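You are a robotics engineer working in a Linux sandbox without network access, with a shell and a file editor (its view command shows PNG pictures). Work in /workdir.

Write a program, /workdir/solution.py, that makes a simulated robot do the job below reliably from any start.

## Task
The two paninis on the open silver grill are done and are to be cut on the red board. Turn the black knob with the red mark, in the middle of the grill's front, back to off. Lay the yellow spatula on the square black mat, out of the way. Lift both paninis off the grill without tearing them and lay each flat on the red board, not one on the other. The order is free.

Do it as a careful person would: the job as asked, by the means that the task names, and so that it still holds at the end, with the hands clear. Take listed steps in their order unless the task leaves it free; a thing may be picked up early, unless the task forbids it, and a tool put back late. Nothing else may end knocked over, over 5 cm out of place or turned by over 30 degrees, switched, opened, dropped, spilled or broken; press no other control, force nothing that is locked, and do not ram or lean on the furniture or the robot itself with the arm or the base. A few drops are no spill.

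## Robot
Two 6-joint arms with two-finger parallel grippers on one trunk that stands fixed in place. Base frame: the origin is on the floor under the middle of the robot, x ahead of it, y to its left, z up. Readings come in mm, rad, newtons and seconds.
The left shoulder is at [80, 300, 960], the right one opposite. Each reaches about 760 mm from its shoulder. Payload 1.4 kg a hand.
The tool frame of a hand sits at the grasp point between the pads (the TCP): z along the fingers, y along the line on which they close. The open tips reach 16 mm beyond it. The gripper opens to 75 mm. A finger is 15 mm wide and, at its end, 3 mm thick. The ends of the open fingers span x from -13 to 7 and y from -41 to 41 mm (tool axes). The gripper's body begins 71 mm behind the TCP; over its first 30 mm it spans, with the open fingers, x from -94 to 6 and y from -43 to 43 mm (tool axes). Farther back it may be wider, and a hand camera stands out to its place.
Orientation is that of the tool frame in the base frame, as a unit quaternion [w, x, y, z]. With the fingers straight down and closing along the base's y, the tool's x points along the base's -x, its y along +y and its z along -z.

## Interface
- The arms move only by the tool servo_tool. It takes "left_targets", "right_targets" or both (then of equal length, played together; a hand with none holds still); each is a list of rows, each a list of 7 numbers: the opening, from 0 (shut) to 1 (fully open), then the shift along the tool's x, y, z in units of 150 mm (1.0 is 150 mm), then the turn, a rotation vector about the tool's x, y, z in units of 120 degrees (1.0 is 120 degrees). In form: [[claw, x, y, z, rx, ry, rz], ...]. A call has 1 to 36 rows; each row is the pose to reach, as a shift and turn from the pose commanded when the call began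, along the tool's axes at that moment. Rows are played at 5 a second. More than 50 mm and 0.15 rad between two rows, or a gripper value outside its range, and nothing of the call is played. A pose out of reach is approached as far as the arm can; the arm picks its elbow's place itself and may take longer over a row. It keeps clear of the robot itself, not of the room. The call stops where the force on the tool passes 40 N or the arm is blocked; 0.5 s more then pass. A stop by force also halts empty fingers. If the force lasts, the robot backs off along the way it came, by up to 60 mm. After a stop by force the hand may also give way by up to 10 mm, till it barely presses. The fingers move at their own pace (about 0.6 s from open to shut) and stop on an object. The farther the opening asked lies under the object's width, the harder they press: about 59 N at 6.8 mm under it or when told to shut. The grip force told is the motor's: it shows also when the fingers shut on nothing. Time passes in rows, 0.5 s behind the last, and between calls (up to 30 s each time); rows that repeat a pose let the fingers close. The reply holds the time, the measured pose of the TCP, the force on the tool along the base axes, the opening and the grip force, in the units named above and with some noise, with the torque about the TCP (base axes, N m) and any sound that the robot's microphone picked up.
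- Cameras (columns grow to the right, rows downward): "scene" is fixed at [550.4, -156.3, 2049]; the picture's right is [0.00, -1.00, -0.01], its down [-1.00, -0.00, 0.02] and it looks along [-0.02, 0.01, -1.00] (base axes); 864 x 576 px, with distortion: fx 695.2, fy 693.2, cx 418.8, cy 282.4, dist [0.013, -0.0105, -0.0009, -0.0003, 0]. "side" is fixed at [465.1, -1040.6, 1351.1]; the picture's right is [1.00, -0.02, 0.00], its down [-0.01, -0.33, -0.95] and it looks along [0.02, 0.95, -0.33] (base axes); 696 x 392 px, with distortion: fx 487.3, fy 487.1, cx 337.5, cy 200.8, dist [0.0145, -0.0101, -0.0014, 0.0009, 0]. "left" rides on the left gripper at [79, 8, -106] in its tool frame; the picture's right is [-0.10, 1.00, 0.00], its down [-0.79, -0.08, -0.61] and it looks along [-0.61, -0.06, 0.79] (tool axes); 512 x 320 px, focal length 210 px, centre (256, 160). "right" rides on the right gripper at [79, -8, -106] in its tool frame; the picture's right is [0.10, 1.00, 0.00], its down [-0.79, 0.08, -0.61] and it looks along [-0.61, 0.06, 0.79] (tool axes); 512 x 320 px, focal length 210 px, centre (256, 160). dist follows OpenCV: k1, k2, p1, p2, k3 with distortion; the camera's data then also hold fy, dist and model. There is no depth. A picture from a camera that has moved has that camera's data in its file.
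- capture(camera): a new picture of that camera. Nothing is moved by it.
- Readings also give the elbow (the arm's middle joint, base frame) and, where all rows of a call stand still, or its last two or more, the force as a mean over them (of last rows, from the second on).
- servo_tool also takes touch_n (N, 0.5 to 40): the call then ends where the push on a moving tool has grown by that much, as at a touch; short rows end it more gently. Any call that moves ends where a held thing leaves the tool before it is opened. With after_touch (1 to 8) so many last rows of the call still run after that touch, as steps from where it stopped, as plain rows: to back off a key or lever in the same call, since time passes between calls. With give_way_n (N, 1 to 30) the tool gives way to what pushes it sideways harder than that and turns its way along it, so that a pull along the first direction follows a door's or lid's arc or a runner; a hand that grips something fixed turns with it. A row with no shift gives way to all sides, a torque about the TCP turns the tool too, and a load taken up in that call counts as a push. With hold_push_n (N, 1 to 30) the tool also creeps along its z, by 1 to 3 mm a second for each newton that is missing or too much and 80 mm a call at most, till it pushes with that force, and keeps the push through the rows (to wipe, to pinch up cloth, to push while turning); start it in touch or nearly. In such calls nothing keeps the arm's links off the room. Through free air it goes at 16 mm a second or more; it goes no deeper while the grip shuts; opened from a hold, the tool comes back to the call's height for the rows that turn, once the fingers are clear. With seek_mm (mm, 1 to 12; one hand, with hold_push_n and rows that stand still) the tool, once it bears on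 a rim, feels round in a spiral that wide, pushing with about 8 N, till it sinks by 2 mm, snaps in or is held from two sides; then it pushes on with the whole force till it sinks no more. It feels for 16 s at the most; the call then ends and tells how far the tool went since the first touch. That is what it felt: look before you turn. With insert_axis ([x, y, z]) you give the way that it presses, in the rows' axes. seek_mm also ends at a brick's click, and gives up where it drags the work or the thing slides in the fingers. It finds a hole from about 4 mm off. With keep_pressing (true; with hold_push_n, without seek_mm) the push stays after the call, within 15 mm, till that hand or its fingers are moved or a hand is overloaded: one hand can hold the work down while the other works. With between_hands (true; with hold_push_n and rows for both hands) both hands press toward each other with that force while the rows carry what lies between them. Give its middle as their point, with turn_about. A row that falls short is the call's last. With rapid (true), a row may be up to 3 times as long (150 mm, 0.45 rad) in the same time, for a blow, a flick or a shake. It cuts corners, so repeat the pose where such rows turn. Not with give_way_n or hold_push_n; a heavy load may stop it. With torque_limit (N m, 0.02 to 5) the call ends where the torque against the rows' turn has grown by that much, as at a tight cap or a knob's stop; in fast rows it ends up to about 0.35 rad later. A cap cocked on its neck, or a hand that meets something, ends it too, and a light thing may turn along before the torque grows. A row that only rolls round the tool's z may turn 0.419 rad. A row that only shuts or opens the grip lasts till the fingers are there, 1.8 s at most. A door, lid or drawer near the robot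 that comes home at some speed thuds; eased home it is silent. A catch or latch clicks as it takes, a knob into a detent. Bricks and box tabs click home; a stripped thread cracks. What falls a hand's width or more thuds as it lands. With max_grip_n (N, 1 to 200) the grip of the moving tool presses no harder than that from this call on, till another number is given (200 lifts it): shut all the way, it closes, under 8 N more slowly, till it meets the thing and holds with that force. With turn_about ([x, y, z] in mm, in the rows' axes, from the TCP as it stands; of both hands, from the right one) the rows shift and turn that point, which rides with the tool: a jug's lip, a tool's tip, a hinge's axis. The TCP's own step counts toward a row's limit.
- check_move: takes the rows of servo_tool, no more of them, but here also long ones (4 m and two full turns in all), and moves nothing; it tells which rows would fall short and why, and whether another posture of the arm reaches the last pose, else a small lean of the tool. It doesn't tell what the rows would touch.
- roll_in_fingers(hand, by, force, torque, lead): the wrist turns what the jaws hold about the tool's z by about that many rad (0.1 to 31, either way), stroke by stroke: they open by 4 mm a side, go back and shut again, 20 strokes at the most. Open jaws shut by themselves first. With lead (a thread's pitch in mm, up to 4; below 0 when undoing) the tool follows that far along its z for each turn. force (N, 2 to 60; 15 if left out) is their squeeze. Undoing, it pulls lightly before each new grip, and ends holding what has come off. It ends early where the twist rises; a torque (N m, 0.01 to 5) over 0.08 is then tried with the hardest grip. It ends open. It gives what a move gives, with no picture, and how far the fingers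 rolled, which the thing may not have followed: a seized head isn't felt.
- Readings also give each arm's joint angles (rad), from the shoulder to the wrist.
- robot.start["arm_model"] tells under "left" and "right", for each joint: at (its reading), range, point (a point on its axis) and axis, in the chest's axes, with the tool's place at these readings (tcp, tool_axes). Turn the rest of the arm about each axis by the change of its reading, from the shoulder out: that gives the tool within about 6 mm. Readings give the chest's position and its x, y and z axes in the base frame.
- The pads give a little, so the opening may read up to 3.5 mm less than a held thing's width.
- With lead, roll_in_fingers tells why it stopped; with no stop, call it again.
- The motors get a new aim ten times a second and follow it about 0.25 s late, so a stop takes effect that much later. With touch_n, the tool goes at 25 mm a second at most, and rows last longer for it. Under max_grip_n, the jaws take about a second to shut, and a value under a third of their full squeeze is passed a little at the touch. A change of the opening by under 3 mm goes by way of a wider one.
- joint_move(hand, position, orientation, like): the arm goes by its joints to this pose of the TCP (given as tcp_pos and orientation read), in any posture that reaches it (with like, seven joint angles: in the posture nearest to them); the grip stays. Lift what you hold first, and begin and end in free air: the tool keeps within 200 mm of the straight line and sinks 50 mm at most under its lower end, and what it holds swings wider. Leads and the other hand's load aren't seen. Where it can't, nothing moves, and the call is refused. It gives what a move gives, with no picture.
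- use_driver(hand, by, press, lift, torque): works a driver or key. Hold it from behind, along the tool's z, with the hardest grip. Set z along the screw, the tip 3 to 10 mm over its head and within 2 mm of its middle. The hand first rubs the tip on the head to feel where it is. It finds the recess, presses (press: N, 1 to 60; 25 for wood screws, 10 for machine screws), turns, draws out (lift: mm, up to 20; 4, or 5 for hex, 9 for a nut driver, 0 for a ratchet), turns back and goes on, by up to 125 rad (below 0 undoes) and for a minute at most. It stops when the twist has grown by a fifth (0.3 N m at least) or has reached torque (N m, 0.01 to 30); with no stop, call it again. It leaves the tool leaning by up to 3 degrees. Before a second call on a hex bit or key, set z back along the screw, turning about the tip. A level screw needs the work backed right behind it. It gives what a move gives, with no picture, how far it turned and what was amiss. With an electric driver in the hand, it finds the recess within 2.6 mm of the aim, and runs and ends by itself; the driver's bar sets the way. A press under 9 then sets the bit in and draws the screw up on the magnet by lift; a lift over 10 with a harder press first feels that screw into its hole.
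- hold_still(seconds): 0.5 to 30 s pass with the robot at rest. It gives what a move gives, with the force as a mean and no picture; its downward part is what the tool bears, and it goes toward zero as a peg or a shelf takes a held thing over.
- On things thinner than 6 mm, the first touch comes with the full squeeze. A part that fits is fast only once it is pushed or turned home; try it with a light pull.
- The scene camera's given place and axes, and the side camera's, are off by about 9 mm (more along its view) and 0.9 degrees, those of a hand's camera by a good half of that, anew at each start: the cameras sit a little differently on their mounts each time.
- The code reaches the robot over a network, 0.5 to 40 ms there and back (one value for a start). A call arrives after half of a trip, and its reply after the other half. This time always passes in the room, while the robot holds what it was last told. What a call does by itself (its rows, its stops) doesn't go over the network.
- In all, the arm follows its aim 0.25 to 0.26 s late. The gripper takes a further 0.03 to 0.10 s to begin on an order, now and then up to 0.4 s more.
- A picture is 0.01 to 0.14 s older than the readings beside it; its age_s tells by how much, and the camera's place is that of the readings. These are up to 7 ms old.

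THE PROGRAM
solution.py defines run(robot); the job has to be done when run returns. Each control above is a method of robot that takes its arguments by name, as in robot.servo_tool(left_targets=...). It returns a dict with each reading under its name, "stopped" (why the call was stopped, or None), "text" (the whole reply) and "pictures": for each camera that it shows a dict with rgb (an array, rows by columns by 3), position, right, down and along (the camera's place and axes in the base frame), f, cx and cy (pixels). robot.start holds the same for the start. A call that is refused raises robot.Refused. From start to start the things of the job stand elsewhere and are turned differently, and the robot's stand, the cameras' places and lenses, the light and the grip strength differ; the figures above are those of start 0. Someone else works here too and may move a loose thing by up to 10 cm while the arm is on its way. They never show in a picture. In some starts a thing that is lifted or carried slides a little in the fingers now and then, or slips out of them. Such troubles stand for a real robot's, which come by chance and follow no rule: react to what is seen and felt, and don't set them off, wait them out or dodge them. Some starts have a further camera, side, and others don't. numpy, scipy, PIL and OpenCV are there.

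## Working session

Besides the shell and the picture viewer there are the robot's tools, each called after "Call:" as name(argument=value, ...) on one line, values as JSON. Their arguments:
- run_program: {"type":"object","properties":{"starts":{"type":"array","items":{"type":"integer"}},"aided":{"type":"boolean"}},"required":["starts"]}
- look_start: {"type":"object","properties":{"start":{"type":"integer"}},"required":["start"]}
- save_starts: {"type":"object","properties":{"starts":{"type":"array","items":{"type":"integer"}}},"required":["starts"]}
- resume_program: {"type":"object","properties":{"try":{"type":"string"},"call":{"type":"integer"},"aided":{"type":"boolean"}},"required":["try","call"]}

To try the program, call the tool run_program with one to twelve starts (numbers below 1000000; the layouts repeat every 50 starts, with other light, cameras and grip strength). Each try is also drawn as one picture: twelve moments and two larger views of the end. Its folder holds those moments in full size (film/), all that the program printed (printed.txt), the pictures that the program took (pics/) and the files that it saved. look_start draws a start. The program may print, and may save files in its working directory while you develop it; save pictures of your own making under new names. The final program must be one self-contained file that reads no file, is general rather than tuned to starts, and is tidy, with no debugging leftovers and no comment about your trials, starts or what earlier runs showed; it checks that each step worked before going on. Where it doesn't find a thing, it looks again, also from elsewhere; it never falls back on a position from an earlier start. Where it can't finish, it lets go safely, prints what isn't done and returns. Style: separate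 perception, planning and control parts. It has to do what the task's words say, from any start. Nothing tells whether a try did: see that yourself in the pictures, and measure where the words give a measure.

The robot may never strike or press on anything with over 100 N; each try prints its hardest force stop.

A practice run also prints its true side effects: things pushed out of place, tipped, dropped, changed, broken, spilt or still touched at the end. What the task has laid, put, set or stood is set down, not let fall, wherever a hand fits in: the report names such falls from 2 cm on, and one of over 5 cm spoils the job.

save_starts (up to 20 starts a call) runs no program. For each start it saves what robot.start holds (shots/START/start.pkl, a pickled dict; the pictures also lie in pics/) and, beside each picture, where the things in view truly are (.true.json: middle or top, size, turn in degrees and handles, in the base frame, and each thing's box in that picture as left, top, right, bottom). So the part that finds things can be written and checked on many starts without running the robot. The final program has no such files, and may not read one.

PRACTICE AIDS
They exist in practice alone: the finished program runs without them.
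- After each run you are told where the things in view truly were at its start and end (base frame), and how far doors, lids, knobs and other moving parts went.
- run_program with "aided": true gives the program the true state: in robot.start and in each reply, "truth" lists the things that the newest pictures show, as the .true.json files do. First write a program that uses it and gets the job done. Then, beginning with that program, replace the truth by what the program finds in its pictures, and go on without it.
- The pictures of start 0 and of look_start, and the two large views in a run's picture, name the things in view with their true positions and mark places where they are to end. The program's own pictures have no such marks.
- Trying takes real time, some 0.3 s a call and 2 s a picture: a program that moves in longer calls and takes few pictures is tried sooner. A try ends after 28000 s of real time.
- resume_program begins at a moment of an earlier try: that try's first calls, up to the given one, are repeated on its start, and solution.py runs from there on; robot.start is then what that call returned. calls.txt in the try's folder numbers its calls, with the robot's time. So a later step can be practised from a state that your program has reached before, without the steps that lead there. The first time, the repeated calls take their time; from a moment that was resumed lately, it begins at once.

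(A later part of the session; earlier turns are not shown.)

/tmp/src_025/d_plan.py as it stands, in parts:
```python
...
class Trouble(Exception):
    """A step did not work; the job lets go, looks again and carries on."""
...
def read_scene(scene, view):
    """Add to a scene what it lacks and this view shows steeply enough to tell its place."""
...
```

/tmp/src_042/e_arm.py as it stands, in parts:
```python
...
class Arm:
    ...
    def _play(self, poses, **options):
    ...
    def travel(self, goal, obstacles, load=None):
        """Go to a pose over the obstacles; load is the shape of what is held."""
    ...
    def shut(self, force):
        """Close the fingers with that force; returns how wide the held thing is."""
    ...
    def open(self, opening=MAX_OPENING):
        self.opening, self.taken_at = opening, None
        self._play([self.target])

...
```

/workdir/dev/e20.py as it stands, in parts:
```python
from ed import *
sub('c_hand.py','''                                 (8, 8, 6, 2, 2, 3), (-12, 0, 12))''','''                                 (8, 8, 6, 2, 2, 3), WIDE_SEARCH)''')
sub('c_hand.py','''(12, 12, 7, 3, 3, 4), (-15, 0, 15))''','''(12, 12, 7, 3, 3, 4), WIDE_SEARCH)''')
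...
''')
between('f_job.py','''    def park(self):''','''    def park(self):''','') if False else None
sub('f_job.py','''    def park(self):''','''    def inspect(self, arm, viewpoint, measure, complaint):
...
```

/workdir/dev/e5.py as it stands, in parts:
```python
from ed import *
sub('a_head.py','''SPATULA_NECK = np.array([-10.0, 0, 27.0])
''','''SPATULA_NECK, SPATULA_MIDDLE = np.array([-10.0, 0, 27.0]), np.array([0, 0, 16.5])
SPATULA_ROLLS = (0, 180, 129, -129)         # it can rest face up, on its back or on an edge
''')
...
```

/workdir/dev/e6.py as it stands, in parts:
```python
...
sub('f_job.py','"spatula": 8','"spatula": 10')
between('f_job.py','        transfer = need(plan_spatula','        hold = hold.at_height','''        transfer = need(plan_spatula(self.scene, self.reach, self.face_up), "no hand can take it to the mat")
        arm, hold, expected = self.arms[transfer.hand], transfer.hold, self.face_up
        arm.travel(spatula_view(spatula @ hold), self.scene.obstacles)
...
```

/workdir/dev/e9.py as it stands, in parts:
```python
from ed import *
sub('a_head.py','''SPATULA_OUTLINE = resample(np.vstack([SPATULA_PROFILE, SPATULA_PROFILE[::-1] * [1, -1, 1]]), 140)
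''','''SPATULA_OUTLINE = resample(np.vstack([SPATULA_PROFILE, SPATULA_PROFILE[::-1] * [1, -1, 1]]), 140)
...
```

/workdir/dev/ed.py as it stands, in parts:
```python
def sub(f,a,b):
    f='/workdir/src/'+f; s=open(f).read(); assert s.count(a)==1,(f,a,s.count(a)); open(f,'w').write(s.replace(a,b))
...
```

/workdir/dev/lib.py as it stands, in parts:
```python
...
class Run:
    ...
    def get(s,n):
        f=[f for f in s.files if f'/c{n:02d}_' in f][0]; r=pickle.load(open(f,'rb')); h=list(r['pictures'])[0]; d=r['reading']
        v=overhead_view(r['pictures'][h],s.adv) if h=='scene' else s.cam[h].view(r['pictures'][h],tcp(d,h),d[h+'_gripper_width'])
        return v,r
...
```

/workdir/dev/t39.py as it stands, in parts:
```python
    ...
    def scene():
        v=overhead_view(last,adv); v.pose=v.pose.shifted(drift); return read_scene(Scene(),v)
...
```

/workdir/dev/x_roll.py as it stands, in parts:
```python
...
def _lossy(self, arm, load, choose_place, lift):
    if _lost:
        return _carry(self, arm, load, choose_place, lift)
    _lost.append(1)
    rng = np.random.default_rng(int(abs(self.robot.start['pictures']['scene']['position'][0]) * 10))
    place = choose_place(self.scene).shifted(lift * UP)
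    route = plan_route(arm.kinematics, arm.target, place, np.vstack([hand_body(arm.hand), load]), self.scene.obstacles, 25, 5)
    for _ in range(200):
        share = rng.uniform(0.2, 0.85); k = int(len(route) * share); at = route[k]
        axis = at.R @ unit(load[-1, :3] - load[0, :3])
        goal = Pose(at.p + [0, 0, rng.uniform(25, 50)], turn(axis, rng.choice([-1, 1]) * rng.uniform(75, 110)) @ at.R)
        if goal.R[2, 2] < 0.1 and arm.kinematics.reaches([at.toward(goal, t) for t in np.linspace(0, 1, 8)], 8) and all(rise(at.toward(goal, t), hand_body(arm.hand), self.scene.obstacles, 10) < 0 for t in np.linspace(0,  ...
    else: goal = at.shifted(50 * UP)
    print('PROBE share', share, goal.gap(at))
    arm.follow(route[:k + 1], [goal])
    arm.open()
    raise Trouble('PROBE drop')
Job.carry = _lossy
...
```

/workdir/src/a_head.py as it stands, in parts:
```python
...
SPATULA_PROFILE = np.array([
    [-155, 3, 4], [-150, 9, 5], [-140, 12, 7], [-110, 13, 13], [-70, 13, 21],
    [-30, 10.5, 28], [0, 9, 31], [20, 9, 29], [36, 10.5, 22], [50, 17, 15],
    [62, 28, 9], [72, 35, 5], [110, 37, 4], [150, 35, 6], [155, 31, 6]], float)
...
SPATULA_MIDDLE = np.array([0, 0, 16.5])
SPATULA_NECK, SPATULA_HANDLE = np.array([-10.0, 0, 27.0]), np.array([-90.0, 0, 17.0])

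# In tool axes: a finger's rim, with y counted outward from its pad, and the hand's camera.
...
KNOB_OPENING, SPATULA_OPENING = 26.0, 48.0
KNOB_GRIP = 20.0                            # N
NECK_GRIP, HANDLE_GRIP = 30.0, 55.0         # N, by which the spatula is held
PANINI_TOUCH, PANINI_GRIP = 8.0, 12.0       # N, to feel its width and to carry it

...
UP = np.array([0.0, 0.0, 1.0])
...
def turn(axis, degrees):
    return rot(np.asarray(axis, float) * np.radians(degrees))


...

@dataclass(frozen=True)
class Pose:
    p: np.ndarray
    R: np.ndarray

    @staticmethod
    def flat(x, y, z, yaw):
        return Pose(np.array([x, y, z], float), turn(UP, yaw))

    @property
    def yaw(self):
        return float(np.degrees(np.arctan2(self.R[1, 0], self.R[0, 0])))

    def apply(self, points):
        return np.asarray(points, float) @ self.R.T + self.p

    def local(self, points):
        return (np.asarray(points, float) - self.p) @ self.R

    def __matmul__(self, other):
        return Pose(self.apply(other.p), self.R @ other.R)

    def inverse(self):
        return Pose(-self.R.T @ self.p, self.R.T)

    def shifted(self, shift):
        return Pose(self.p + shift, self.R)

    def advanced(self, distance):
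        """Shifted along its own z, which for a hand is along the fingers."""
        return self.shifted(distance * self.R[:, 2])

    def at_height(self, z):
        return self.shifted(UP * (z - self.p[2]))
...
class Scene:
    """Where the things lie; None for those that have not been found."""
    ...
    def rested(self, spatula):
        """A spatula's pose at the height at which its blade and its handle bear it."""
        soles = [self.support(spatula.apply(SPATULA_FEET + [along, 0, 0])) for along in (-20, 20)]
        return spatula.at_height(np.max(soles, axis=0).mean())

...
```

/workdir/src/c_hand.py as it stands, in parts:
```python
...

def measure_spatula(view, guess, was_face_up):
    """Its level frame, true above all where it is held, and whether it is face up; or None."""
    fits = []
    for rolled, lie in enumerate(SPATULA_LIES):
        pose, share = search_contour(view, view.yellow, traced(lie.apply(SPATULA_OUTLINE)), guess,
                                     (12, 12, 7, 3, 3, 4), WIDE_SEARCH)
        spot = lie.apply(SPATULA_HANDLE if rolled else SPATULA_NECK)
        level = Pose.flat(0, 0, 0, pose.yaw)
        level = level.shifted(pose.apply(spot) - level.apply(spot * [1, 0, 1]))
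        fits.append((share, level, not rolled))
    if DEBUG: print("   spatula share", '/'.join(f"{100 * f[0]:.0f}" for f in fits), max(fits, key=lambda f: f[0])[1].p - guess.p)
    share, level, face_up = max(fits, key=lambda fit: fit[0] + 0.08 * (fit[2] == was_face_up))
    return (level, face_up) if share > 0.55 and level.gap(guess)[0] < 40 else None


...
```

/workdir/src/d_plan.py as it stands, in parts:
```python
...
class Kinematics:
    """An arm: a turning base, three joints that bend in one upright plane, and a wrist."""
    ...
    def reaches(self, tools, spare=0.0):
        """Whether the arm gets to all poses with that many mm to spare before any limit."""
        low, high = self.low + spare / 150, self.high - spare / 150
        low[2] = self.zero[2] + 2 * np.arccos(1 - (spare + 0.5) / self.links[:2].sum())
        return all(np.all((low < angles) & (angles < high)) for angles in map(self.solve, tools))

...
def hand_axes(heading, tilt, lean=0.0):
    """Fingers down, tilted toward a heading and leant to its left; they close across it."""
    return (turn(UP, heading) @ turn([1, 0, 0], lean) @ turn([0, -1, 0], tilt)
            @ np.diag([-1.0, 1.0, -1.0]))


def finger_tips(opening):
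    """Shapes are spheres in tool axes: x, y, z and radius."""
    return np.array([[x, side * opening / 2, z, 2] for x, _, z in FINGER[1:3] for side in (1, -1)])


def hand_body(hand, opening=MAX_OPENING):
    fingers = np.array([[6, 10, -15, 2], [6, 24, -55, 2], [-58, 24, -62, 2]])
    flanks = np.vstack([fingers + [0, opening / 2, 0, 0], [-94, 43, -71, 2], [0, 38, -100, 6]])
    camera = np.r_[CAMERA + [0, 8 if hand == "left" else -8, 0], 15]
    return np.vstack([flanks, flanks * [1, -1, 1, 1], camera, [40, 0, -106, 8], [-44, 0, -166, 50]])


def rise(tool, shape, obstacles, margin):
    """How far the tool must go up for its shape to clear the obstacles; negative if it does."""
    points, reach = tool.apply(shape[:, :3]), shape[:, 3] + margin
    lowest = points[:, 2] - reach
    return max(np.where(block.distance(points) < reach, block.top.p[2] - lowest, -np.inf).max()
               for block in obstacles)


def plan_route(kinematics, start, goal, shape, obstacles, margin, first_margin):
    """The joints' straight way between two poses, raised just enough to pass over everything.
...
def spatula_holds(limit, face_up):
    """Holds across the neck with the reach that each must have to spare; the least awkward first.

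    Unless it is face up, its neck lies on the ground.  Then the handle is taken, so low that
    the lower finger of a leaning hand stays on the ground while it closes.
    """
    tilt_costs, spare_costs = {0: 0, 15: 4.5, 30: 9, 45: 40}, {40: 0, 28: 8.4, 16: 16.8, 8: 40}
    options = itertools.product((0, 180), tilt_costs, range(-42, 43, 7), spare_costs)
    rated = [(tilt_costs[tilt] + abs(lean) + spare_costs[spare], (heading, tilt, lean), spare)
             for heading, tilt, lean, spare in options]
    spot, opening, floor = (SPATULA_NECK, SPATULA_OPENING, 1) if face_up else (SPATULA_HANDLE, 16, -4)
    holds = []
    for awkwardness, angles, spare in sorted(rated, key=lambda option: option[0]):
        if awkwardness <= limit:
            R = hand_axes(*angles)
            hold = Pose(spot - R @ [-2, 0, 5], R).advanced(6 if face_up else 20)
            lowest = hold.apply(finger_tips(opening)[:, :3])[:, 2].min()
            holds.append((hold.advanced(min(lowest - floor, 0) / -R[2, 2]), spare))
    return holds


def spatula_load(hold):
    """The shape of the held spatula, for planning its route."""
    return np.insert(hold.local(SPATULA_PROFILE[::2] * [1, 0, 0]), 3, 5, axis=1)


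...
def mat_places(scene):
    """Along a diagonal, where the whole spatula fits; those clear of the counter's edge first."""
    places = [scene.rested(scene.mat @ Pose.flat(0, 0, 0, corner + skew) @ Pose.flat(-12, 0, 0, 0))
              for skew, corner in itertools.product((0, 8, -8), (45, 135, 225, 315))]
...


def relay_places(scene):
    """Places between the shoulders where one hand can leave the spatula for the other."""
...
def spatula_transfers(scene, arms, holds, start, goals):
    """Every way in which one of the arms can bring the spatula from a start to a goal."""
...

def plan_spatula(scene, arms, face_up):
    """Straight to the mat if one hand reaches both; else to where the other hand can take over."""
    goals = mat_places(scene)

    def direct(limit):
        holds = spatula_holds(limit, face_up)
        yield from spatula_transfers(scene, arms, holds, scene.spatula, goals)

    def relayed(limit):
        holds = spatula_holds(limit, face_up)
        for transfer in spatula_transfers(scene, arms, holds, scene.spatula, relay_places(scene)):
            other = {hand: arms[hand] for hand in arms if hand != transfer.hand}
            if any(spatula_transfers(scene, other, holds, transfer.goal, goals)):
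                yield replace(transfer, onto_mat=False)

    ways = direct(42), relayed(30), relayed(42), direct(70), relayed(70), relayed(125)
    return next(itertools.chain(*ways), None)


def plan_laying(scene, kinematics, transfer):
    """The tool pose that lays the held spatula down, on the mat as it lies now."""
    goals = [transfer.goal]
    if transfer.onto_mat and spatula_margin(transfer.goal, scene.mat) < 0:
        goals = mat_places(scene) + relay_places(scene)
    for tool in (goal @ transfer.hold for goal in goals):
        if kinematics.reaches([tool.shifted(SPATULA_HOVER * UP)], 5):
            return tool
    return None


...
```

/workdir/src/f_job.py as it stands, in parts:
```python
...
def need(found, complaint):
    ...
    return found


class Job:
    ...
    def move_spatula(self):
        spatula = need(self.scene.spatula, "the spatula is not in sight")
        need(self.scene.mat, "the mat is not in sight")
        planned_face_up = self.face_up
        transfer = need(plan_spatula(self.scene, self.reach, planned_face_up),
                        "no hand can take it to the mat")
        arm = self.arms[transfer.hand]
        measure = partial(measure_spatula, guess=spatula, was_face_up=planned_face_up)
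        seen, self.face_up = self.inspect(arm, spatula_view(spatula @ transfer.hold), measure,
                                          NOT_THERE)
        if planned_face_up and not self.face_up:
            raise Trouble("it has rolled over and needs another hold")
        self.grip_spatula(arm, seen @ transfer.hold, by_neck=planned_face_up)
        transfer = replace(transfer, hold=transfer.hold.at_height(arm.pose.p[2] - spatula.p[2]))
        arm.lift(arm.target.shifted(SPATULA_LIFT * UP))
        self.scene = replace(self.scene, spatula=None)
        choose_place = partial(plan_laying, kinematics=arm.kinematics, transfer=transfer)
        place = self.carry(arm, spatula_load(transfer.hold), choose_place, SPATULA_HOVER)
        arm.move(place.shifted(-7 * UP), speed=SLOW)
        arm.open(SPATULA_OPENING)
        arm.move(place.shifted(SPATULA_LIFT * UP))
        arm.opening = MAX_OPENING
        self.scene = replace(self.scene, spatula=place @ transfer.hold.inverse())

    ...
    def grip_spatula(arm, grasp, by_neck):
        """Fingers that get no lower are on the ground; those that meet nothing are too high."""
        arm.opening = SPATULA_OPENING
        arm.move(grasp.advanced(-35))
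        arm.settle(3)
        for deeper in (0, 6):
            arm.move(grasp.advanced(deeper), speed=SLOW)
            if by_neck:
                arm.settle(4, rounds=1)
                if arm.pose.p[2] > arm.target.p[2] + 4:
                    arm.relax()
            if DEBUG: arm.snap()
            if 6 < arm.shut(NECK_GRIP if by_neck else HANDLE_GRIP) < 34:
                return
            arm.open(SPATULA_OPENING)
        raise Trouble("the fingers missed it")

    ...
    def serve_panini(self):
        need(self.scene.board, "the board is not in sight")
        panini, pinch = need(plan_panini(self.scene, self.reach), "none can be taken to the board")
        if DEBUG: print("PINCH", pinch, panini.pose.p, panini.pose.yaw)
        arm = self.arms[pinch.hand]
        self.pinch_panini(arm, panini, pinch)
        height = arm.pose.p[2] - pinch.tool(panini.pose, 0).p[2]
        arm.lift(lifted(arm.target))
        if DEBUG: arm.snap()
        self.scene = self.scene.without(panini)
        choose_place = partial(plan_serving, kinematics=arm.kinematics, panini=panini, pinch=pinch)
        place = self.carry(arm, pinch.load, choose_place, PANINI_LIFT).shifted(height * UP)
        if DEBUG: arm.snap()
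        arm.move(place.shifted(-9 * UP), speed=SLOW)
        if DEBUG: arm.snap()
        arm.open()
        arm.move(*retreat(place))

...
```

View /workdir/view/a.png

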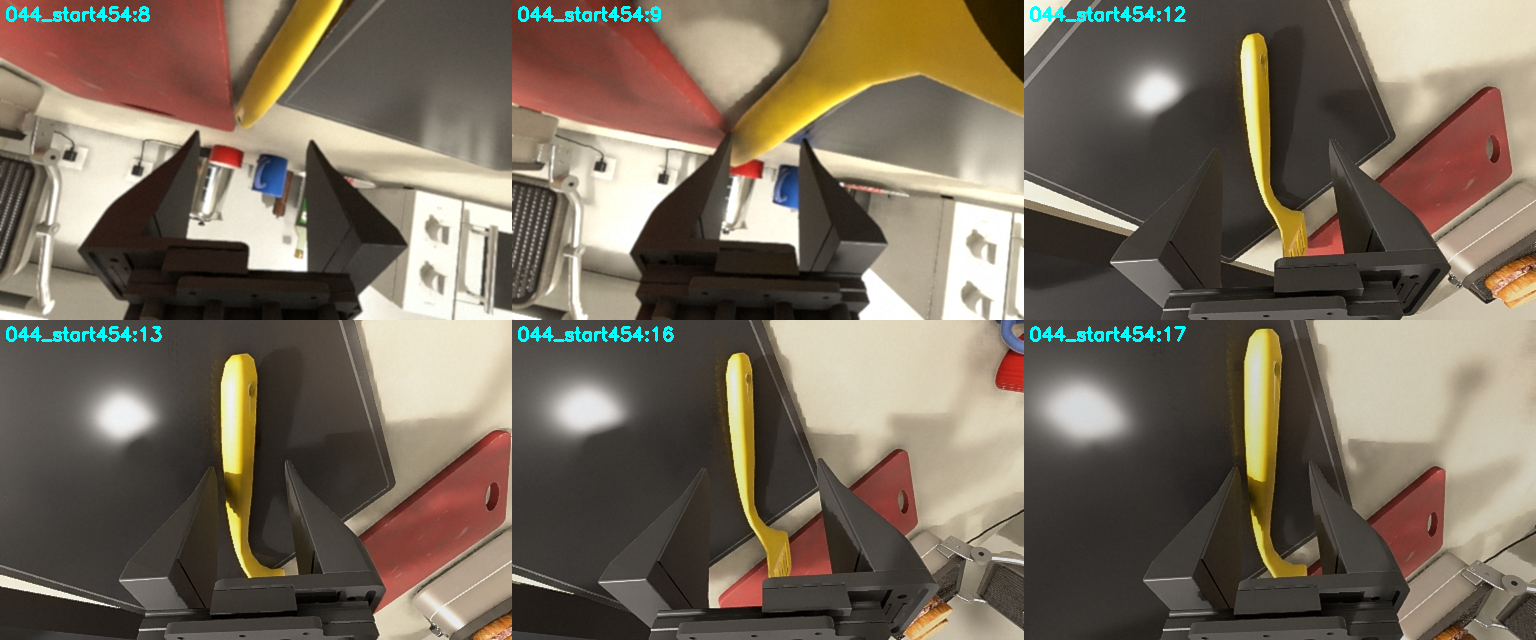

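```bash
cd /workdir/dev; python3 - <<'E'
from ed import *
sub('a_head.py','''KNOB_GRIP = 20.0                            # N
NECK_GRIP, HANDLE_GRIP = 30.0, 55.0         # N, by which the spatula is held
''','''KNOB_GRIP = 20.0                            # N
SPATULA_GRIP, HANDLE_GRIP = 30.0, 55.0      # N, to take it and to keep its blade from sagging
''')
sub('f_job.py','''            if 6 < arm.shut(NECK_GRIP if by_neck else HANDLE_GRIP) < 34:
''','''            if 6 < arm.shut(SPATULA_GRIP) < 34 and (by_neck or arm.shut(HANDLE_GRIP) > 6):
''')
s=open('../src/d_plan.py').read()
a=s.index('@dataclass(frozen=True)\nclass Transfer'); b=s.index('def spatula_load')
s=s[:a]+'''@dataclass(frozen=True)
class Transfer:
    """Which hand takes the spatula, how it holds it in the spatula's frame, and where it goes."""
    hand: str
    hold: Pose
    goal: Pose
    onto_mat: bool = True
    by_neck: bool = True


def spatula_holds(limit, by_neck):
    """Holds with the reach that each must have to spare; the least awkward first.

    The raised neck is taken with the fingertips off the ground.  The handle is taken so deep
    that the lower finger of a leaning hand stays on the ground while it closes.
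    """
    tilt_costs, spare_costs = {0: 0, 15: 4.5, 30: 9, 45: 40}, {40: 0, 28: 8.4, 16: 16.8, 8: 40}
    options = itertools.product((0, 180), tilt_costs, range(-42, 43, 7), spare_costs)
    rated = [(tilt_costs[tilt] + abs(lean) + spare_costs[spare], (heading, tilt, lean), spare)
             for heading, tilt, lean, spare in options]
    spot, depth = (SPATULA_NECK, 6) if by_neck else (SPATULA_HANDLE, 20)
    tips, floor = (finger_tips(SPATULA_OPENING), 1) if by_neck else (finger_tips(16), -4)
    holds = []
    for awkwardness, angles, spare in sorted(rated, key=lambda option: option[0]):
        if awkwardness <= limit:
            R = hand_axes(*angles)
            hold = Pose(spot - R @ [-2, 0, 5], R).advanced(depth)
            lowest = hold.apply(tips[:, :3])[:, 2].min()
            holds.append((hold.advanced(min(lowest - floor, 0) / -R[2, 2]), spare))
    return holds


'''+s[b:]
a=s.index('def plan_spatula'); b=s.index('def plan_laying')
s=s[:a]+'''def plan_transfer(scene, arms, by_neck):
    """Straight to the mat if one hand reaches both; else to where the other hand can take over."""
    goals = mat_places(scene)

    def direct(limit):
        holds = spatula_holds(limit, by_neck)
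        yield from spatula_transfers(scene, arms, holds, scene.spatula, goals)

    def relayed(limit):
        holds = spatula_holds(limit, by_neck)
        for transfer in spatula_transfers(scene, arms, holds, scene.spatula, relay_places(scene)):
            other = {hand: arms[hand] for hand in arms if hand != transfer.hand}
            if any(spatula_transfers(scene, other, holds, transfer.goal, goals)):
                yield replace(transfer, onto_mat=False)

    ways = direct(42), relayed(30), relayed(42), direct(70), relayed(70), relayed(125)
    return next((replace(transfer, by_neck=by_neck) for transfer in itertools.chain(*ways)), None)


def plan_spatula(scene, arms, face_up):
    """By its neck if that stands off the ground and can be reached; else by its handle."""
    transfer = plan_transfer(scene, arms, by_neck=True) if face_up else None
    return transfer or plan_transfer(scene, arms, by_neck=False)


'''+s[b:]
open('../src/d_plan.py','w').write(s)
sub('f_job.py','''        planned_face_up = self.face_up
        transfer = need(plan_spatula(self.scene, self.reach, planned_face_up),
''','''        transfer = need(plan_spatula(self.scene, self.reach, self.face_up),
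''')
sub('f_job.py','was_face_up=planned_face_up','was_face_up=self.face_up')
sub('f_job.py','if planned_face_up and not self.face_up:','if transfer.by_neck and not self.face_up:')
sub('f_job.py','by_neck=planned_face_up','transfer.by_neck')
E
cat > t44.py <<'E'
from lib import *
r=Run('/workdir/runs/044_start451'); K={h:Kinematics(r.start,h) for h in ('right','left')}
v,_=r.get(5); sc=read_scene(Scene(),v)
t0=time.time(); t=plan_spatula(sc,K,True); print(t, time.time()-t0)
# coverage of lost places
import collections
rng=np.random.default_rng(0); n=collections.Counter()
for i in range(60):
    p=Pose.flat(rng.uniform(430,630),rng.uniform(-200,150),0,rng.uniform(0,360)); s=replace(sc,spatula=sc.rested(p))
    out=[]
    for up in (True,False):
        t0=time.time(); t=plan_spatula(s,K,up); out.append((t and (t.hand[0],t.onto_mat,t.by_neck),round(time.time()-t0)))
        n[up,bool(t)]+=1
    if not all(o[0] for o in out): print(p.p,round(p.yaw),out)
print(n)
E
timeout 550 python3 t44.py
```

```text
None 1.576920747756958
[ 601.5 -188.2    0. ] -97 [(('r', False, True), 0), (None, 1)]
[626.2  39.9   0. ] -126 [(('l', True, True), 0), (None, 1)]
[548.9 -81.7   0. ] 141 [(('r', False, True), 0), (None, 1)]
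[ 608.1 -120.5    0. ] -136 [(('r', False, True), 0), (None, 1)]
[ 616.4 -159.8    0. ] -98 [(('r', False, True), 0), (None, 1)]
[591.9  -3.8   0. ] 104 [(('r', False, True), 0), (None, 1)]
[621.8 -70.7   0. ] -161 [(('r', False, True), 1), (None, 1)]
[606.3 -21.3   0. ] 124 [(('r', True, True), 0), (None, 1)]
[606.   84.3   0. ] -120 [(('l', True, True), 0), (None, 1)]
[621.7 124.    0. ] -91 [(('l', True, True), 0), (None, 1)]
Counter({(True, True): 60, (False, True): 50, (False, False): 10})
```

```bash
cd /workdir/dev; python3 - <<'E'
from ed import *
sub('a_head.py','''SPATULA_NECK, SPATULA_HANDLE = np.array([-10.0, 0, 27.0]), np.array([-90.0, 0, 17.0])
''','''SPATULA_NECK = np.array([-10.0, 0, 27.0])
SPATULA_OTHER_SPOTS = [np.array([along, 0, 17.0]) for along in (-90, -50, -130, 25)]
''')
sub('c_hand.py','''def measure_spatula(view, guess, was_face_up):
    """Its level frame, true above all where it is held, and whether it is face up; or None."""
    fits = []
''','''def measure_spatula(view, guess, along, was_face_up):
    """Its level frame, true above all that far along it, and whether it is face up; or None."""
    fits, height = [], np.interp(along, SPATULA_PROFILE[:, 0], SPATULA_PROFILE[:, 2])
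''')
sub('c_hand.py','spot = lie.apply(SPATULA_HANDLE if rolled else SPATULA_NECK)','spot = lie.apply([along, 0, height])')
sub('d_plan.py','''    hold: Pose
    goal: Pose
    onto_mat: bool = True
    by_neck: bool = True


def spatula_holds(limit, by_neck):
    """Holds with the reach that each must have to spare; the least awkward first.

    The raised neck is taken with the fingertips off the ground.  The handle is taken so deep
    that the lower finger of a leaning hand stays on the ground while it closes.
''','''    hold: Pose
    goal: Pose
    onto_mat: bool = True
    by_neck: bool = True


def spatula_holds(limit, spot):
    """Holds on a spot with the reach that each must have to spare; the least awkward first.

    The raised neck is taken with the fingertips off the ground.  Any other spot is taken so
    deep that the lower finger of a leaning hand stays on the ground while it closes.
''')
sub('d_plan.py','''    spot, depth = (SPATULA_NECK, 6) if by_neck else (SPATULA_HANDLE, 20)
    tips, floor = (finger_tips(SPATULA_OPENING), 1) if by_neck else (finger_tips(16), -4)
''','''    depth, opening, floor = (6, SPATULA_OPENING, 1) if spot is SPATULA_NECK else (20, 16, -4)
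''')
sub('d_plan.py','hold.apply(tips[:, :3])','hold.apply(finger_tips(opening)[:, :3])')
sub('d_plan.py','def plan_transfer(scene, arms, by_neck):','def plan_transfer(scene, arms, spot):')
s=open('../src/d_plan.py').read().replace('holds = spatula_holds(limit, by_neck)','holds = spatula_holds(limit, spot)')
a=s.index('    return next((replace(transfer, by_neck'); b=s.index('def plan_laying')
s=s[:a]+'''    return next(itertools.chain(*ways), None)


def plan_spatula(scene, arms, face_up):
    """By its neck if that stands off the ground and can be reached; else by another spot."""
    for spot in ([SPATULA_NECK] if face_up else []) + SPATULA_OTHER_SPOTS:
        if transfer := plan_transfer(scene, arms, spot):
            return replace(transfer, by_neck=spot is SPATULA_NECK)
    return None


'''+s[b:]
open('../src/d_plan.py','w').write(s)
sub('f_job.py','''        measure = partial(measure_spatula, guess=spatula, was_face_up=self.face_up)
''','''        measure = partial(measure_spatula, guess=spatula, along=transfer.hold.p[0],
                          was_face_up=self.face_up)
''')
E
sed -i 's/out.append((t and (t.hand\[0\],t.onto_mat,t.by_neck)/out.append((t and (t.hand[0],t.onto_mat,t.by_neck,round(t.hold.p[0]))/; s/if not all(o\[0\] for o in out)/if not all(o[0] for o in out) or abs(out[1][0][3]+90)>18/' t44.py; timeout 550 python3 t44.py
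python3 - <<'E'
s=open('x_roll.py').read()
a=s.index('    for _ in range(200)'); b=s.index('    arm.open()')
s=s[:a]+'''    body = np.vstack([hand_body(arm.hand), load])
    own = arm.target.inverse() @ Pose(arm.target.p, turn(UP, 90))
    for _ in range(4000):
        p = np.array([rng.uniform(470, 560), rng.uniform(-130, 30), rng.uniform(1010, 1050)])
        S = Pose(p, turn(UP, rng.uniform(0, 360)) @ turn([0, 1, 0], rng.choice([-1, 1]) * rng.uniform(25, 40)) @ turn([1, 0, 0], rng.uniform(130, 230)))
        goal = S @ own.inverse()
        if arm.kinematics.reaches([goal], 10) and rise(goal, body, self.scene.obstacles, 5) < 0 and plan_route(arm.kinematics, arm.target, goal, body, self.scene.obstacles, 5, 5): break
    else: print('PROBE none'); goal = arm.target.shifted(50 * UP)
    print('PROBE share', goal.p, goal.R[:, 2])
    arm.travel(goal, self.scene.obstacles, load)
'''+s[b:]
s=s.replace("    raise Trouble('PROBE drop')","    arm._play([arm.target] * 5)\n    raise Trouble('PROBE drop')")
open('x_roll.py','w').write(s)
E
cd ..; dev/build.sh dev dev/x_roll.py
```

```text
Transfer(hand='right', hold=Pose(p=array([-129.6,    0. ,   12.3]), R=array([[-0.9,  0. ,  0.5],
       [ 0. ,  1. ,  0. ],
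       [-0.5,  0. , -0.9]])), goal=Pose(p=array([430. , 210.1, 916. ]), R=array([[ 0.7, -0.7,  0. ],
       [ 0.7,  0.7,  0. ],
       [ 0. ,  0. ,  1. ]])), onto_mat=True, by_neck=False) 2.3163743019104004
[ 601.5 -188.2    0. ] -97 [(('r', False, True, -12), 0), (('r', False, False, -52), 1)]
[626.2  39.9   0. ] -126 [(('l', True, True, -12), 0), (None, 2)]
[548.9 -81.7   0. ] 141 [(('r', False, True, -9), 0), (('r', False, False, -52), 1)]
[ 608.1 -120.5    0. ] -136 [(('r', False, True, -9), 0), (('r', False, False, 25), 2)]
[ 616.4 -159.8    0. ] -98 [(('r', False, True, -12), 0), (('r', False, False, -130), 2)]
[591.9  -3.8   0. ] 104 [(('r', False, True, -8), 0), (('r', False, False, 27), 4)]
[621.8 -70.7   0. ] -161 [(('r', False, True, -9), 1), (('r', False, False, 22), 2)]
[606.3 -21.3   0. ] 124 [(('r', True, True, -8), 0), (('r', False, False, 23), 2)]
[606.   84.3   0. ] -120 [(('l', True, True, -12), 0), (None, 3)]
[621.7 124.    0. ] -91 [(('l', True, True, -8), 0), (None, 3)]
Counter({(True, True): 60, (False, True): 57, (False, False): 3})
1652 solution.py
```

Call:
run_program(starts=[460,461,462,463,464,465,466,467,468,469], aided=true)

```text
start 460: the program ran to its end; ended at 84 s after 46 calls; force stops 0; side effects: none; picture: runs/045_start460/film.png
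truly, at the start (base frame, mm): function dial middle [512.0, -518.0, 957.0], turned to 80.5 degrees (shut 0.0, open 80.0); high heat spatula middle [550.0, -181.0, 936.0], turned -90.0 degrees; table mat top [490.0, 209.0, 916.0], turned 18.0 degrees; panini middle [620.0, -457.0, 1024.0]; board top [550.0, -180.0, 921.0], turned 0.0 degrees; panini middle [616.0, -590.0, 1024.0]; table mat middle [490.0, 209.0, 913.0], turned 18.0 degrees; heat dial middle [512.0, -590.0, 956.0], turned to 216.0 degrees (shut 0.0, open 216.0); dinner plate middle [550.0, 600.0, 922.0], turned -90.0 degrees; top right drawer unit drawer middle [542.0, -590.0, 778.0], slid to 0.0 (shut 0.0, open 475.0); panini grill middle [650.0, -520.0, 974.0], turned -90.0 degrees; left cabinet drawer middle [542.0, 555.0, 778.0], slid to 0.0 (shut 0.0, open 475.0); plastic board middle [550.0, -180.0, 915.0], turned 0.0 degrees
truly, at the end (base frame, mm): function dial middle [512.0, -518.0, 957.0], turned to 80.5 degrees (shut 0.0, open 80.0); high heat spatula middle [490.0, 225.0, 935.0], turned 153.0 degrees; table mat top [491.0, 208.0, 916.0], turned 18.0 degrees; panini middle [620.0, -457.0, 1024.0]; board top [550.0, -180.0, 921.0], turned 0.0 degrees; panini middle [616.0, -590.0, 1024.0]; heat dial middle [512.0, -590.0, 956.0], turned to 216.0 degrees (shut 0.0, open 216.0); dinner plate middle [550.0, 600.0, 922.0], turned -90.0 degrees; panini grill middle [650.0, -520.0, 974.0], turned -90.0 degrees; table mat middle [491.0, 208.0, 913.0], turned 18.0 degrees; top right drawer unit drawer middle [542.0, -590.0, 778.0], slid to 0.0 (shut 0.0, open 475.0)
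truly, parts that move: function dial turns from 0 (shut) to 80 (open) degrees: 80.5 at the start, 80.5 to 80.5 on the way, 80.5 at the end; heat dial turns from 0 (shut) to 216 (open) degrees: 216 at the start, 216 to 216 on the way, 216 at the end; top right drawer unit drawer slides from 0 (shut) to 475 (open) mm: 0 at the start, 0 to 0 on the way, 0 at the end; left cabinet drawer slides from 0 (shut) to 475 (open) mm: 0 at the start, 0 to 0 on the way, 0 at the end; second right drawer unit drawer slides from 0 (shut) to 475 (open) mm: 0 at the start, 0 to 0 on the way, 0 at the end; upper grill plate turns from 0 (shut) to 21 (open) degrees: 2.6 at the start, 2.6 to 2.6 on the way, 2.6 at the end; middle cabinet drawer slides from 0 (shut) to 475 (open) mm: 0 at the start, 0 to 0 on the way, 0 at the end
                                                                                                                                                                                                                                                                                                                                                                                                                                                                                                                                                                                                                                                                                                                                                                                                                                                                                                                                                                                                                                                                                                                                                                                                                                                                                                                                                                                                                                                                                                                                                                                                                                          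                                                                                                                                                                                                                                                                                                                                                                                                                                                                                                                                                                                                                                                                                                                                                                                                                                                                                                                                                       END

start 461: the program ran to its end; ended at 138 s after 77 calls; force stops 0; side effects: none; picture: runs/045_start461/film.png
truly, at the start (base frame, mm): function dial middle [512.0, -468.0, 957.0], turned to 80.5 degrees (shut 0.0, open 80.0); high heat spatula middle [550.0, -131.0, 936.0], turned -90.0 degrees; table mat top [528.0, 238.0, 916.0], turned -122.0 degrees; panini middle [620.0, -407.0, 1024.0]; board top [550.0, -130.0, 921.0], turned 0.0 degrees; panini middle [616.0, -540.0, 1024.0]; table mat middle [528.0, 238.0, 913.0], turned -122.0 degrees; heat dial middle [512.0, -540.0, 956.0], turned to 216.0 degrees (shut 0.0, open 216.0); top right drawer unit drawer middle [542.0, -540.0, 778.0], slid to 0.0 (shut 0.0, open 475.0); panini grill middle [650.0, -470.0, 974.0], turned -90.0 degrees; middle cabinet drawer middle [542.0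, 35.0, 778.0], slid to 0.0 (shut 0.0, open 475.0); dinner plate middle [550.0, 650.0, 922.0], turned -90.0 degrees
truly, at the end (base frame, mm): function dial middle [512.0, -468.0, 957.0], turned to 80.5 degrees (shut 0.0, open 80.0); high heat spatula middle [531.0, 245.0, 932.0], turned 104.0 degrees; table mat top [527.0, 238.0, 916.0], turned -122.0 degrees; panini middle [620.0, -407.0, 1024.0]; board top [555.0, -127.0, 921.0], turned 0.0 degrees; panini middle [616.0, -540.0, 1024.0]; heat dial middle [512.0, -540.0, 956.0], turned to 216.0 degrees (shut 0.0, open 216.0); dinner plate middle [550.0, 650.0, 922.0], turned -90.0 degrees; table mat middle [527.0, 238.0, 913.0], turned -122.0 degrees; panini grill middle [650.0, -470.0, 974.0], turned -90.0 degrees; top right drawer unit drawer middle [542.0, -540.0, 778.0], slid to 0.0 (shut 0.0, open 475.0)
truly, parts that move: function dial turns from 0 (shut) to 80 (open) degrees: 80.5 at the start, 80.5 to 80.5 on the way, 80.5 at the end; heat dial turns from 0 (shut) to 216 (open) degrees: 216 at the start, 216 to 216 on the way, 216 at the end; top right drawer unit drawer slides from 0 (shut) to 475 (open) mm: 0 at the start, 0 to 0 on the way, 0 at the end; middle cabinet drawer slides from 0 (shut) to 475 (open) mm: 0 at the start, 0 to 0 on the way, 0 at the end; second right drawer unit drawer slides from 0 (shut) to 475 (open) mm: 0 at the start, 0 to 0 on the way, 0 at the end; upper grill plate turns from 0 (shut) to 21 (open) degrees: 2.6 at the start, 2.6 to 2.6 on the way, 2.6 at the end; left cabinet drawer slides from 0 (shut) to 475 (open) mm: 0 at the start, 0 to 0 on the way, 0 at the end; kettle switch turns from 0 (shut) to 14 (open) degrees: 0 at the start, 0 to 0 on the way, 0 at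 the end
                                                                                                                                                                                                                                                                                                                                                                                                                                                                                                                                                                                                                                                                                                                                                                                                                                                                                                                                                                                                                                                                                                                                                                                                                                                                                                                                                                                                                                                                                                                                                                                                                                                                                                                                                                                                                                                                                                                                                                                                                                                                                                                                                                                                                                                                                                                                                                                                                                                                                       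                                                                                                          END

start 462: the program ran to its end; ended at 98 s after 55 calls; force stops 0; side effects: none; picture: runs/045_start462/film.png
truly, at the start (base frame, mm): function dial middle [512.0, -518.0, 957.0], turned to 80.5 degrees (shut 0.0, open 80.0); high heat spatula middle [550.0, -181.0, 936.0], turned -90.0 degrees; table mat top [528.0, 195.0, 916.0], turned -107.0 degrees; panini middle [620.0, -457.0, 1024.0]; board top [550.0, -180.0, 921.0], turned 0.0 degrees; panini middle [616.0, -590.0, 1024.0]; table mat middle [528.0, 195.0, 913.0], turned -107.0 degrees; heat dial middle [512.0, -590.0, 956.0], turned to 216.0 degrees (shut 0.0, open 216.0); dinner plate middle [550.0, 600.0, 922.0], turned -90.0 degrees; top right drawer unit drawer middle [542.0, -590.0, 778.0], slid to 0.0 (shut 0.0, open 475.0); panini grill middle [650.0, -520.0, 974.0], turned -90.0 degrees; left cabinet drawer middle [542.0, 555.0, 778.0], slid to 0.0 (shut 0.0, open 475.0); plastic board middle [550.0, -180.0, 915.0], turned 0.0 degrees
truly, at the end (base frame, mm): function dial middle [512.0, -518.0, 957.0], turned to 80.5 degrees (shut 0.0, open 80.0); high heat spatula middle [526.0, 184.0, 932.0], turned -150.0 degrees; table mat top [528.0, 195.0, 916.0], turned -107.0 degrees; panini middle [620.0, -457.0, 1024.0]; board top [550.0, -180.0, 921.0], turned 0.0 degrees; panini middle [616.0, -590.0, 1024.0]; heat dial middle [512.0, -590.0, 956.0], turned to 216.0 degrees (shut 0.0, open 216.0); dinner plate middle [550.0, 600.0, 922.0], turned -90.0 degrees; panini grill middle [650.0, -520.0, 974.0], turned -90.0 degrees; left cabinet drawer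 middle [542.0, 555.0, 778.0], slid to 0.0 (shut 0.0, open 475.0); top right drawer unit drawer middle [542.0, -590.0, 778.0], slid to 0.0 (shut 0.0, open 475.0); table mat middle [528.0, 195.0, 913.0], turned -107.0 degrees; plastic board middle [550.0, -180.0, 915.0], turned 0.0 degrees
truly, parts that move: function dial turns from 0 (shut) to 80 (open) degrees: 80.5 at the start, 80.5 to 80.5 on the way, 80.5 at the end; heat dial turns from 0 (shut) to 216 (open) degrees: 216 at the start, 216 to 216 on the way, 216 at the end; top right drawer unit drawer slides from 0 (shut) to 475 (open) mm: 0 at the start, 0 to 0 on the way, 0 at the end; left cabinet drawer slides from 0 (shut) to 475 (open) mm: 0 at the start, 0 to 0 on the way, 0 at the end; second right drawer unit drawer slides from 0 (shut) to 475 (open) mm: 0 at the start, 0 to 0 on the way, 0 at the end; upper grill plate turns from 0 (shut) to 21 (open) degrees: 2.6 at the start, 2.6 to 2.6 on the way, 2.6 at the end; middle cabinet drawer slides from 0 (shut) to 475 (open) mm: 0 at the start, 0 to 0 on the way, 0 at the end; microwave timer dial turns from 0 (shut) to 300 (open) degrees: 0 at the start, 0 to 0 on the way, 0 at the end
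                                                                                                                                                                                                                                                                                                                                                                                                                                                                                                                                                                                                                                                                                                                                                                                                                                                                                                                                                                                                                                                                                                                                                                                                                                                                                                                                                                                                                                                                                                                                                                                                                                                                                                                                                                                                                                                                                                                                                                                                                                                                                                                                                                                                                                                                                                                                                                                                                                                                                                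                                                                                                 END

start 463: the program ran to its end; ended at 121 s after 53 calls; force stops 0; side effects: none; picture: runs/045_start463/film.png
truly, at the start (base frame, mm): function dial middle [512.0, -518.0, 957.0], turned to 80.5 degrees (shut 0.0, open 80.0); high heat spatula middle [550.0, -181.0, 936.0], turned -90.0 degrees; table mat top [474.0, 192.0, 916.0], turned -166.0 degrees; panini middle [620.0, -457.0, 1024.0]; board top [550.0, -180.0, 921.0], turned 0.0 degrees; panini middle [616.0, -590.0, 1024.0]; table mat middle [474.0, 192.0, 913.0], turned -166.0 degrees; heat dial middle [512.0, -590.0, 956.0], turned to 216.0 degrees (shut 0.0, open 216.0); dinner plate middle [550.0, 600.0, 922.0], turned -90.0 degrees; top right drawer unit drawer middle [542.0, -590.0, 778.0], slid to 0.0 (shut 0.0, open 475.0); panini grill middle [650.0, -520.0, 974.0], turned -90.0 degrees; left cabinet drawer middle [542.0, 555.0, 778.0], slid to 0.0 (shut 0.0, open 475.0); plastic board middle [550.0, -180.0, 915.0], turned 0.0 degrees
truly, at the end (base frame, mm): function dial middle [512.0, -518.0, 957.0], turned to 80.5 degrees (shut 0.0, open 80.0); high heat spatula middle [678.0, 12.0, 929.0], turned 69.0 degrees; table mat top [474.0, 192.0, 916.0], turned -166.0 degrees; panini middle [620.0, -457.0, 1024.0]; board top [550.0, -180.0, 921.0], turned 0.0 degrees; panini middle [616.0, -590.0, 1024.0]; heat dial middle [512.0, -590.0, 956.0], turned to 216.0 degrees (shut 0.0, open 216.0); dinner plate middle [550.0, 600.0, 922.0], turned -90.0 degrees; panini grill middle [650.0, -520.0, 974.0], turned -90.0 degrees; top right drawer unit drawer middle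 [542.0, -590.0, 778.0], slid to 0.0 (shut 0.0, open 475.0); left cabinet drawer middle [542.0, 555.0, 778.0], slid to 0.0 (shut 0.0, open 475.0); table mat middle [474.0, 192.0, 913.0], turned -166.0 degrees; drip drawer middle [660.0, -632.0, 929.0], slid to 0.0 (shut 0.0, open 95.0); plastic board middle [550.0, -180.0, 915.0], turned 0.0 degrees
truly, parts that move: function dial turns from 0 (shut) to 80 (open) degrees: 80.5 at the start, 80.5 to 80.5 on the way, 80.5 at the end; heat dial turns from 0 (shut) to 216 (open) degrees: 216 at the start, 216 to 216 on the way, 216 at the end; top right drawer unit drawer slides from 0 (shut) to 475 (open) mm: 0 at the start, 0 to 0 on the way, 0 at the end; left cabinet drawer slides from 0 (shut) to 475 (open) mm: 0 at the start, 0 to 0 on the way, 0 at the end; drip drawer slides from 0 (shut) to 95 (open) mm: 0 at the start, 0 to 0 on the way, 0 at the end; second right drawer unit drawer slides from 0 (shut) to 475 (open) mm: 0 at the start, 0 to 0 on the way, 0 at the end; upper grill plate turns from 0 (shut) to 21 (open) degrees: 2.6 at the start, 2.6 to 2.6 on the way, 2.6 at the end; middle cabinet drawer slides from 0 (shut) to 475 (open) mm: 0 at the start, 0 to 0 on the way, 0 at the end
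                                                                                                                                                                                                                                                                                                                                                                                                                                                                                                                                                                                                                                                                                                                                                                                                                                                                                                                                                                                                                                                                                                                                                                                                                                                                                                                                                                                                                                                                                                                                                                                                                                                                                                                                                                                                                                                                                                                                                                                                                                                                                                                                                                                                                                                                                                                                                                                                                                                                                                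                                                                                                 END

start 464: the program ran to its end; ended at 72 s after 38 calls; force stops 0; side effects: none; picture: runs/045_start464/film.png
truly, at the start (base frame, mm): function dial middle [512.0, -518.0, 957.0], turned to 80.5 degrees (shut 0.0, open 80.0); high heat spatula middle [550.0, -181.0, 936.0], turned -90.0 degrees; table mat top [551.0, 240.0, 916.0], turned -62.0 degrees; panini middle [620.0, -457.0, 1024.0]; board top [550.0, -180.0, 921.0], turned 0.0 degrees; panini middle [616.0, -590.0, 1024.0]; table mat middle [551.0, 240.0, 913.0], turned -62.0 degrees; heat dial middle [512.0, -590.0, 956.0], turned to 216.0 degrees (shut 0.0, open 216.0); dinner plate middle [550.0, 600.0, 922.0], turned -90.0 degrees; top right drawer unit drawer middle [542.0, -590.0, 778.0], slid to 0.0 (shut 0.0, open 475.0); panini grill middle [650.0, -520.0, 974.0], turned -90.0 degrees; left cabinet drawer middle [542.0, 555.0, 778.0], slid to 0.0 (shut 0.0, open 475.0); plastic board middle [550.0, -180.0, 915.0], turned 0.0 degrees
truly, at the end (base frame, mm): function dial middle [512.0, -519.0, 957.0], turned to 80.5 degrees (shut 0.0, open 80.0); high heat spatula middle [531.0, 236.0, 932.0], turned 162.0 degrees; table mat top [551.0, 240.0, 916.0], turned -62.0 degrees; panini middle [590.0, -464.0, 1024.0]; board top [550.0, -180.0, 921.0], turned 0.0 degrees; panini middle [616.0, -590.0, 1024.0]; heat dial middle [512.0, -590.0, 956.0], turned to 216.0 degrees (shut 0.0, open 216.0); dinner plate middle [550.0, 600.0, 922.0], turned -90.0 degrees; panini grill middle [650.0, -520.0, 974.0], turned -90.0 degrees; top right drawer unit drawer middle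 [542.0, -590.0, 778.0], slid to 0.0 (shut 0.0, open 475.0); table mat middle [551.0, 240.0, 913.0], turned -62.0 degrees; plastic board middle [550.0, -180.0, 915.0], turned 0.0 degrees
truly, parts that move: function dial turns from 0 (shut) to 80 (open) degrees: 80.5 at the start, 80.5 to 80.5 on the way, 80.5 at the end; heat dial turns from 0 (shut) to 216 (open) degrees: 216 at the start, 216 to 216 on the way, 216 at the end; top right drawer unit drawer slides from 0 (shut) to 475 (open) mm: 0 at the start, 0 to 0 on the way, 0 at the end; left cabinet drawer slides from 0 (shut) to 475 (open) mm: 0 at the start, 0 to 0 on the way, 0 at the end; second right drawer unit drawer slides from 0 (shut) to 475 (open) mm: 0 at the start, 0 to 0 on the way, 0 at the end; upper grill plate turns from 0 (shut) to 21 (open) degrees: 2.6 at the start, 2.6 to 2.6 on the way, 2.6 at the end; middle cabinet drawer slides from 0 (shut) to 475 (open) mm: 0 at the start, 0 to 0 on the way, 0 at the end; microwave timer dial turns from 0 (shut) to 300 (open) degrees: 0 at the start, 0 to 0 on the way, 0 at the end
                                                                                                                                                                                                                                                                                                                                                                                                                                                                                                                                                                                                                                                                                                                                                                                                                                                                                                                                                                                                                                                                                                                                                                                                                                                                                                                              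                                                                                                                                                                                                                                                                                                                                                                                                                                                                                                                                                                                                                                                                                                                                                                                                                                                                                                                                                                                                                                                                                                                                                                                                                                                                   END

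start 465: the program ran to its end; ended at 132 s after 72 calls; force stops 0; side effects: none; picture: runs/045_start465/film.png
truly, at the start (base frame, mm): function dial middle [512.0, -468.0, 957.0], turned to 80.5 degrees (shut 0.0, open 80.0); high heat spatula middle [550.0, -131.0, 936.0], turned -90.0 degrees; table mat top [535.0, 272.0, 916.0], turned 68.0 degrees; panini middle [620.0, -407.0, 1024.0]; board top [550.0, -130.0, 921.0], turned 0.0 degrees; panini middle [616.0, -540.0, 1024.0]; table mat middle [535.0, 272.0, 913.0], turned 68.0 degrees; heat dial middle [512.0, -540.0, 956.0], turned to 216.0 degrees (shut 0.0, open 216.0); top right drawer unit drawer middle [542.0, -540.0, 778.0], slid to 0.0 (shut 0.0, open 475.0); panini grill middle [650.0, -470.0, 974.0], turned -90.0 degrees; middle cabinet drawer middle [542.0, 35.0, 778.0], slid to 0.0 (shut 0.0, open 475.0); dinner plate middle [550.0, 650.0, 922.0], turned -90.0 degrees
truly, at the end (base frame, mm): function dial middle [512.0, -468.0, 957.0], turned to 80.5 degrees (shut 0.0, open 80.0); high heat spatula middle [518.0, 286.0, 932.0], turned 114.0 degrees; table mat top [538.0, 280.0, 916.0], turned 70.0 degrees; panini middle [620.0, -407.0, 1024.0]; board top [551.0, -130.0, 921.0], turned 0.0 degrees; panini middle [616.0, -540.0, 1024.0]; heat dial middle [512.0, -540.0, 956.0], turned to 216.0 degrees (shut 0.0, open 216.0); table mat middle [538.0, 280.0, 913.0], turned 70.0 degrees; panini grill middle [650.0, -470.0, 974.0], turned -90.0 degrees; top right drawer unit drawer middle [542.0, -540.0, 778.0], slid to 0.0 (shut 0.0, open 475.0)
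truly, parts that move: function dial turns from 0 (shut) to 80 (open) degrees: 80.5 at the start, 80.5 to 80.5 on the way, 80.5 at the end; heat dial turns from 0 (shut) to 216 (open) degrees: 216 at the start, 216 to 216 on the way, 216 at the end; top right drawer unit drawer slides from 0 (shut) to 475 (open) mm: 0 at the start, 0 to 0 on the way, 0 at the end; middle cabinet drawer slides from 0 (shut) to 475 (open) mm: 0 at the start, 0 to 0 on the way, 0 at the end; second right drawer unit drawer slides from 0 (shut) to 475 (open) mm: 0 at the start, 0 to 0 on the way, 0 at the end; upper grill plate turns from 0 (shut) to 21 (open) degrees: 2.6 at the start, 2.6 to 2.6 on the way, 2.6 at the end; left cabinet drawer slides from 0 (shut) to 475 (open) mm: 0 at the start, 0 to 0 on the way, 0 at the end; kettle switch turns from 0 (shut) to 14 (open) degrees: 0 at the start, 0 to 0 on the way, 0 at the end
                                                                                                                                                                                                                                                                                                                                                                                                                                                                                                                                                                                                                                                                                                                                                                                                                                                                                                                                                                                                                                                                                                                                                                                                                                                                                                                                                                                                                                                                                                                                 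                                                                                                                                                                                                                                                                                                                                                                                                                                                                                                                                                                                                                                                                                                                                                                                                                                                                                                                                                                                                                                                                END

start 466: the program ran to its end; ended at 116 s after 54 calls; force stops 0; side effects: none; picture: runs/045_start466/film.png
truly, at the start (base frame, mm): function dial middle [512.0, -518.0, 957.0], turned to 80.5 degrees (shut 0.0, open 80.0); high heat spatula middle [550.0, -181.0, 936.0], turned -90.0 degrees; table mat top [492.0, 215.0, 916.0], turned 171.0 degrees; panini middle [620.0, -457.0, 1024.0]; board top [550.0, -180.0, 921.0], turned 0.0 degrees; panini middle [616.0, -590.0, 1024.0]; table mat middle [492.0, 215.0, 913.0], turned 171.0 degrees; heat dial middle [512.0, -590.0, 956.0], turned to 216.0 degrees (shut 0.0, open 216.0); dinner plate middle [550.0, 600.0, 922.0], turned -90.0 degrees; top right drawer unit drawer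 middle [542.0, -590.0, 778.0], slid to 0.0 (shut 0.0, open 475.0); panini grill middle [650.0, -520.0, 974.0], turned -90.0 degrees; left cabinet drawer middle [542.0, 555.0, 778.0], slid to 0.0 (shut 0.0, open 475.0); plastic board middle [550.0, -180.0, 915.0], turned 0.0 degrees
truly, at the end (base frame, mm): function dial middle [512.0, -518.0, 957.0], turned to 80.5 degrees (shut 0.0, open 80.0); high heat spatula middle [675.0, -3.0, 929.0], turned 89.0 degrees; table mat top [487.0, 218.0, 916.0], turned 171.0 degrees; panini middle [620.0, -457.0, 1024.0]; board top [550.0, -180.0, 921.0], turned 0.0 degrees; panini middle [616.0, -590.0, 1024.0]; heat dial middle [512.0, -590.0, 956.0], turned to 216.0 degrees (shut 0.0, open 216.0); dinner plate middle [550.0, 600.0, 922.0], turned -90.0 degrees; panini grill middle [650.0, -520.0, 974.0], turned -90.0 degrees; table mat middle [487.0, 218.0, 913.0], turned 171.0 degrees; top right drawer unit drawer middle [542.0, -590.0, 778.0], slid to 0.0 (shut 0.0, open 475.0); plastic board middle [550.0, -180.0, 915.0], turned 0.0 degrees
truly, parts that move: function dial turns from 0 (shut) to 80 (open) degrees: 80.5 at the start, 80.5 to 80.5 on the way, 80.5 at the end; heat dial turns from 0 (shut) to 216 (open) degrees: 216 at the start, 216 to 216 on the way, 216 at the end; top right drawer unit drawer slides from 0 (shut) to 475 (open) mm: 0 at the start, 0 to 0 on the way, 0 at the end; left cabinet drawer slides from 0 (shut) to 475 (open) mm: 0 at the start, 0 to 0 on the way, 0 at the end; second right drawer unit drawer slides from 0 (shut) to 475 (open) mm: 0 at the start, 0 to 0 on the way, 0 at the end; upper grill plate turns from 0 (shut) to 21 (open) degrees: 2.6 at the start, 2.6 to 2.6 on the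 way, 2.6 at the end; middle cabinet drawer slides from 0 (shut) to 475 (open) mm: 0 at the start, 0 to 0 on the way, 0 at the end; microwave timer dial turns from 0 (shut) to 300 (open) degrees: 0 at the start, 0 to 0 on the way, 0 at the end
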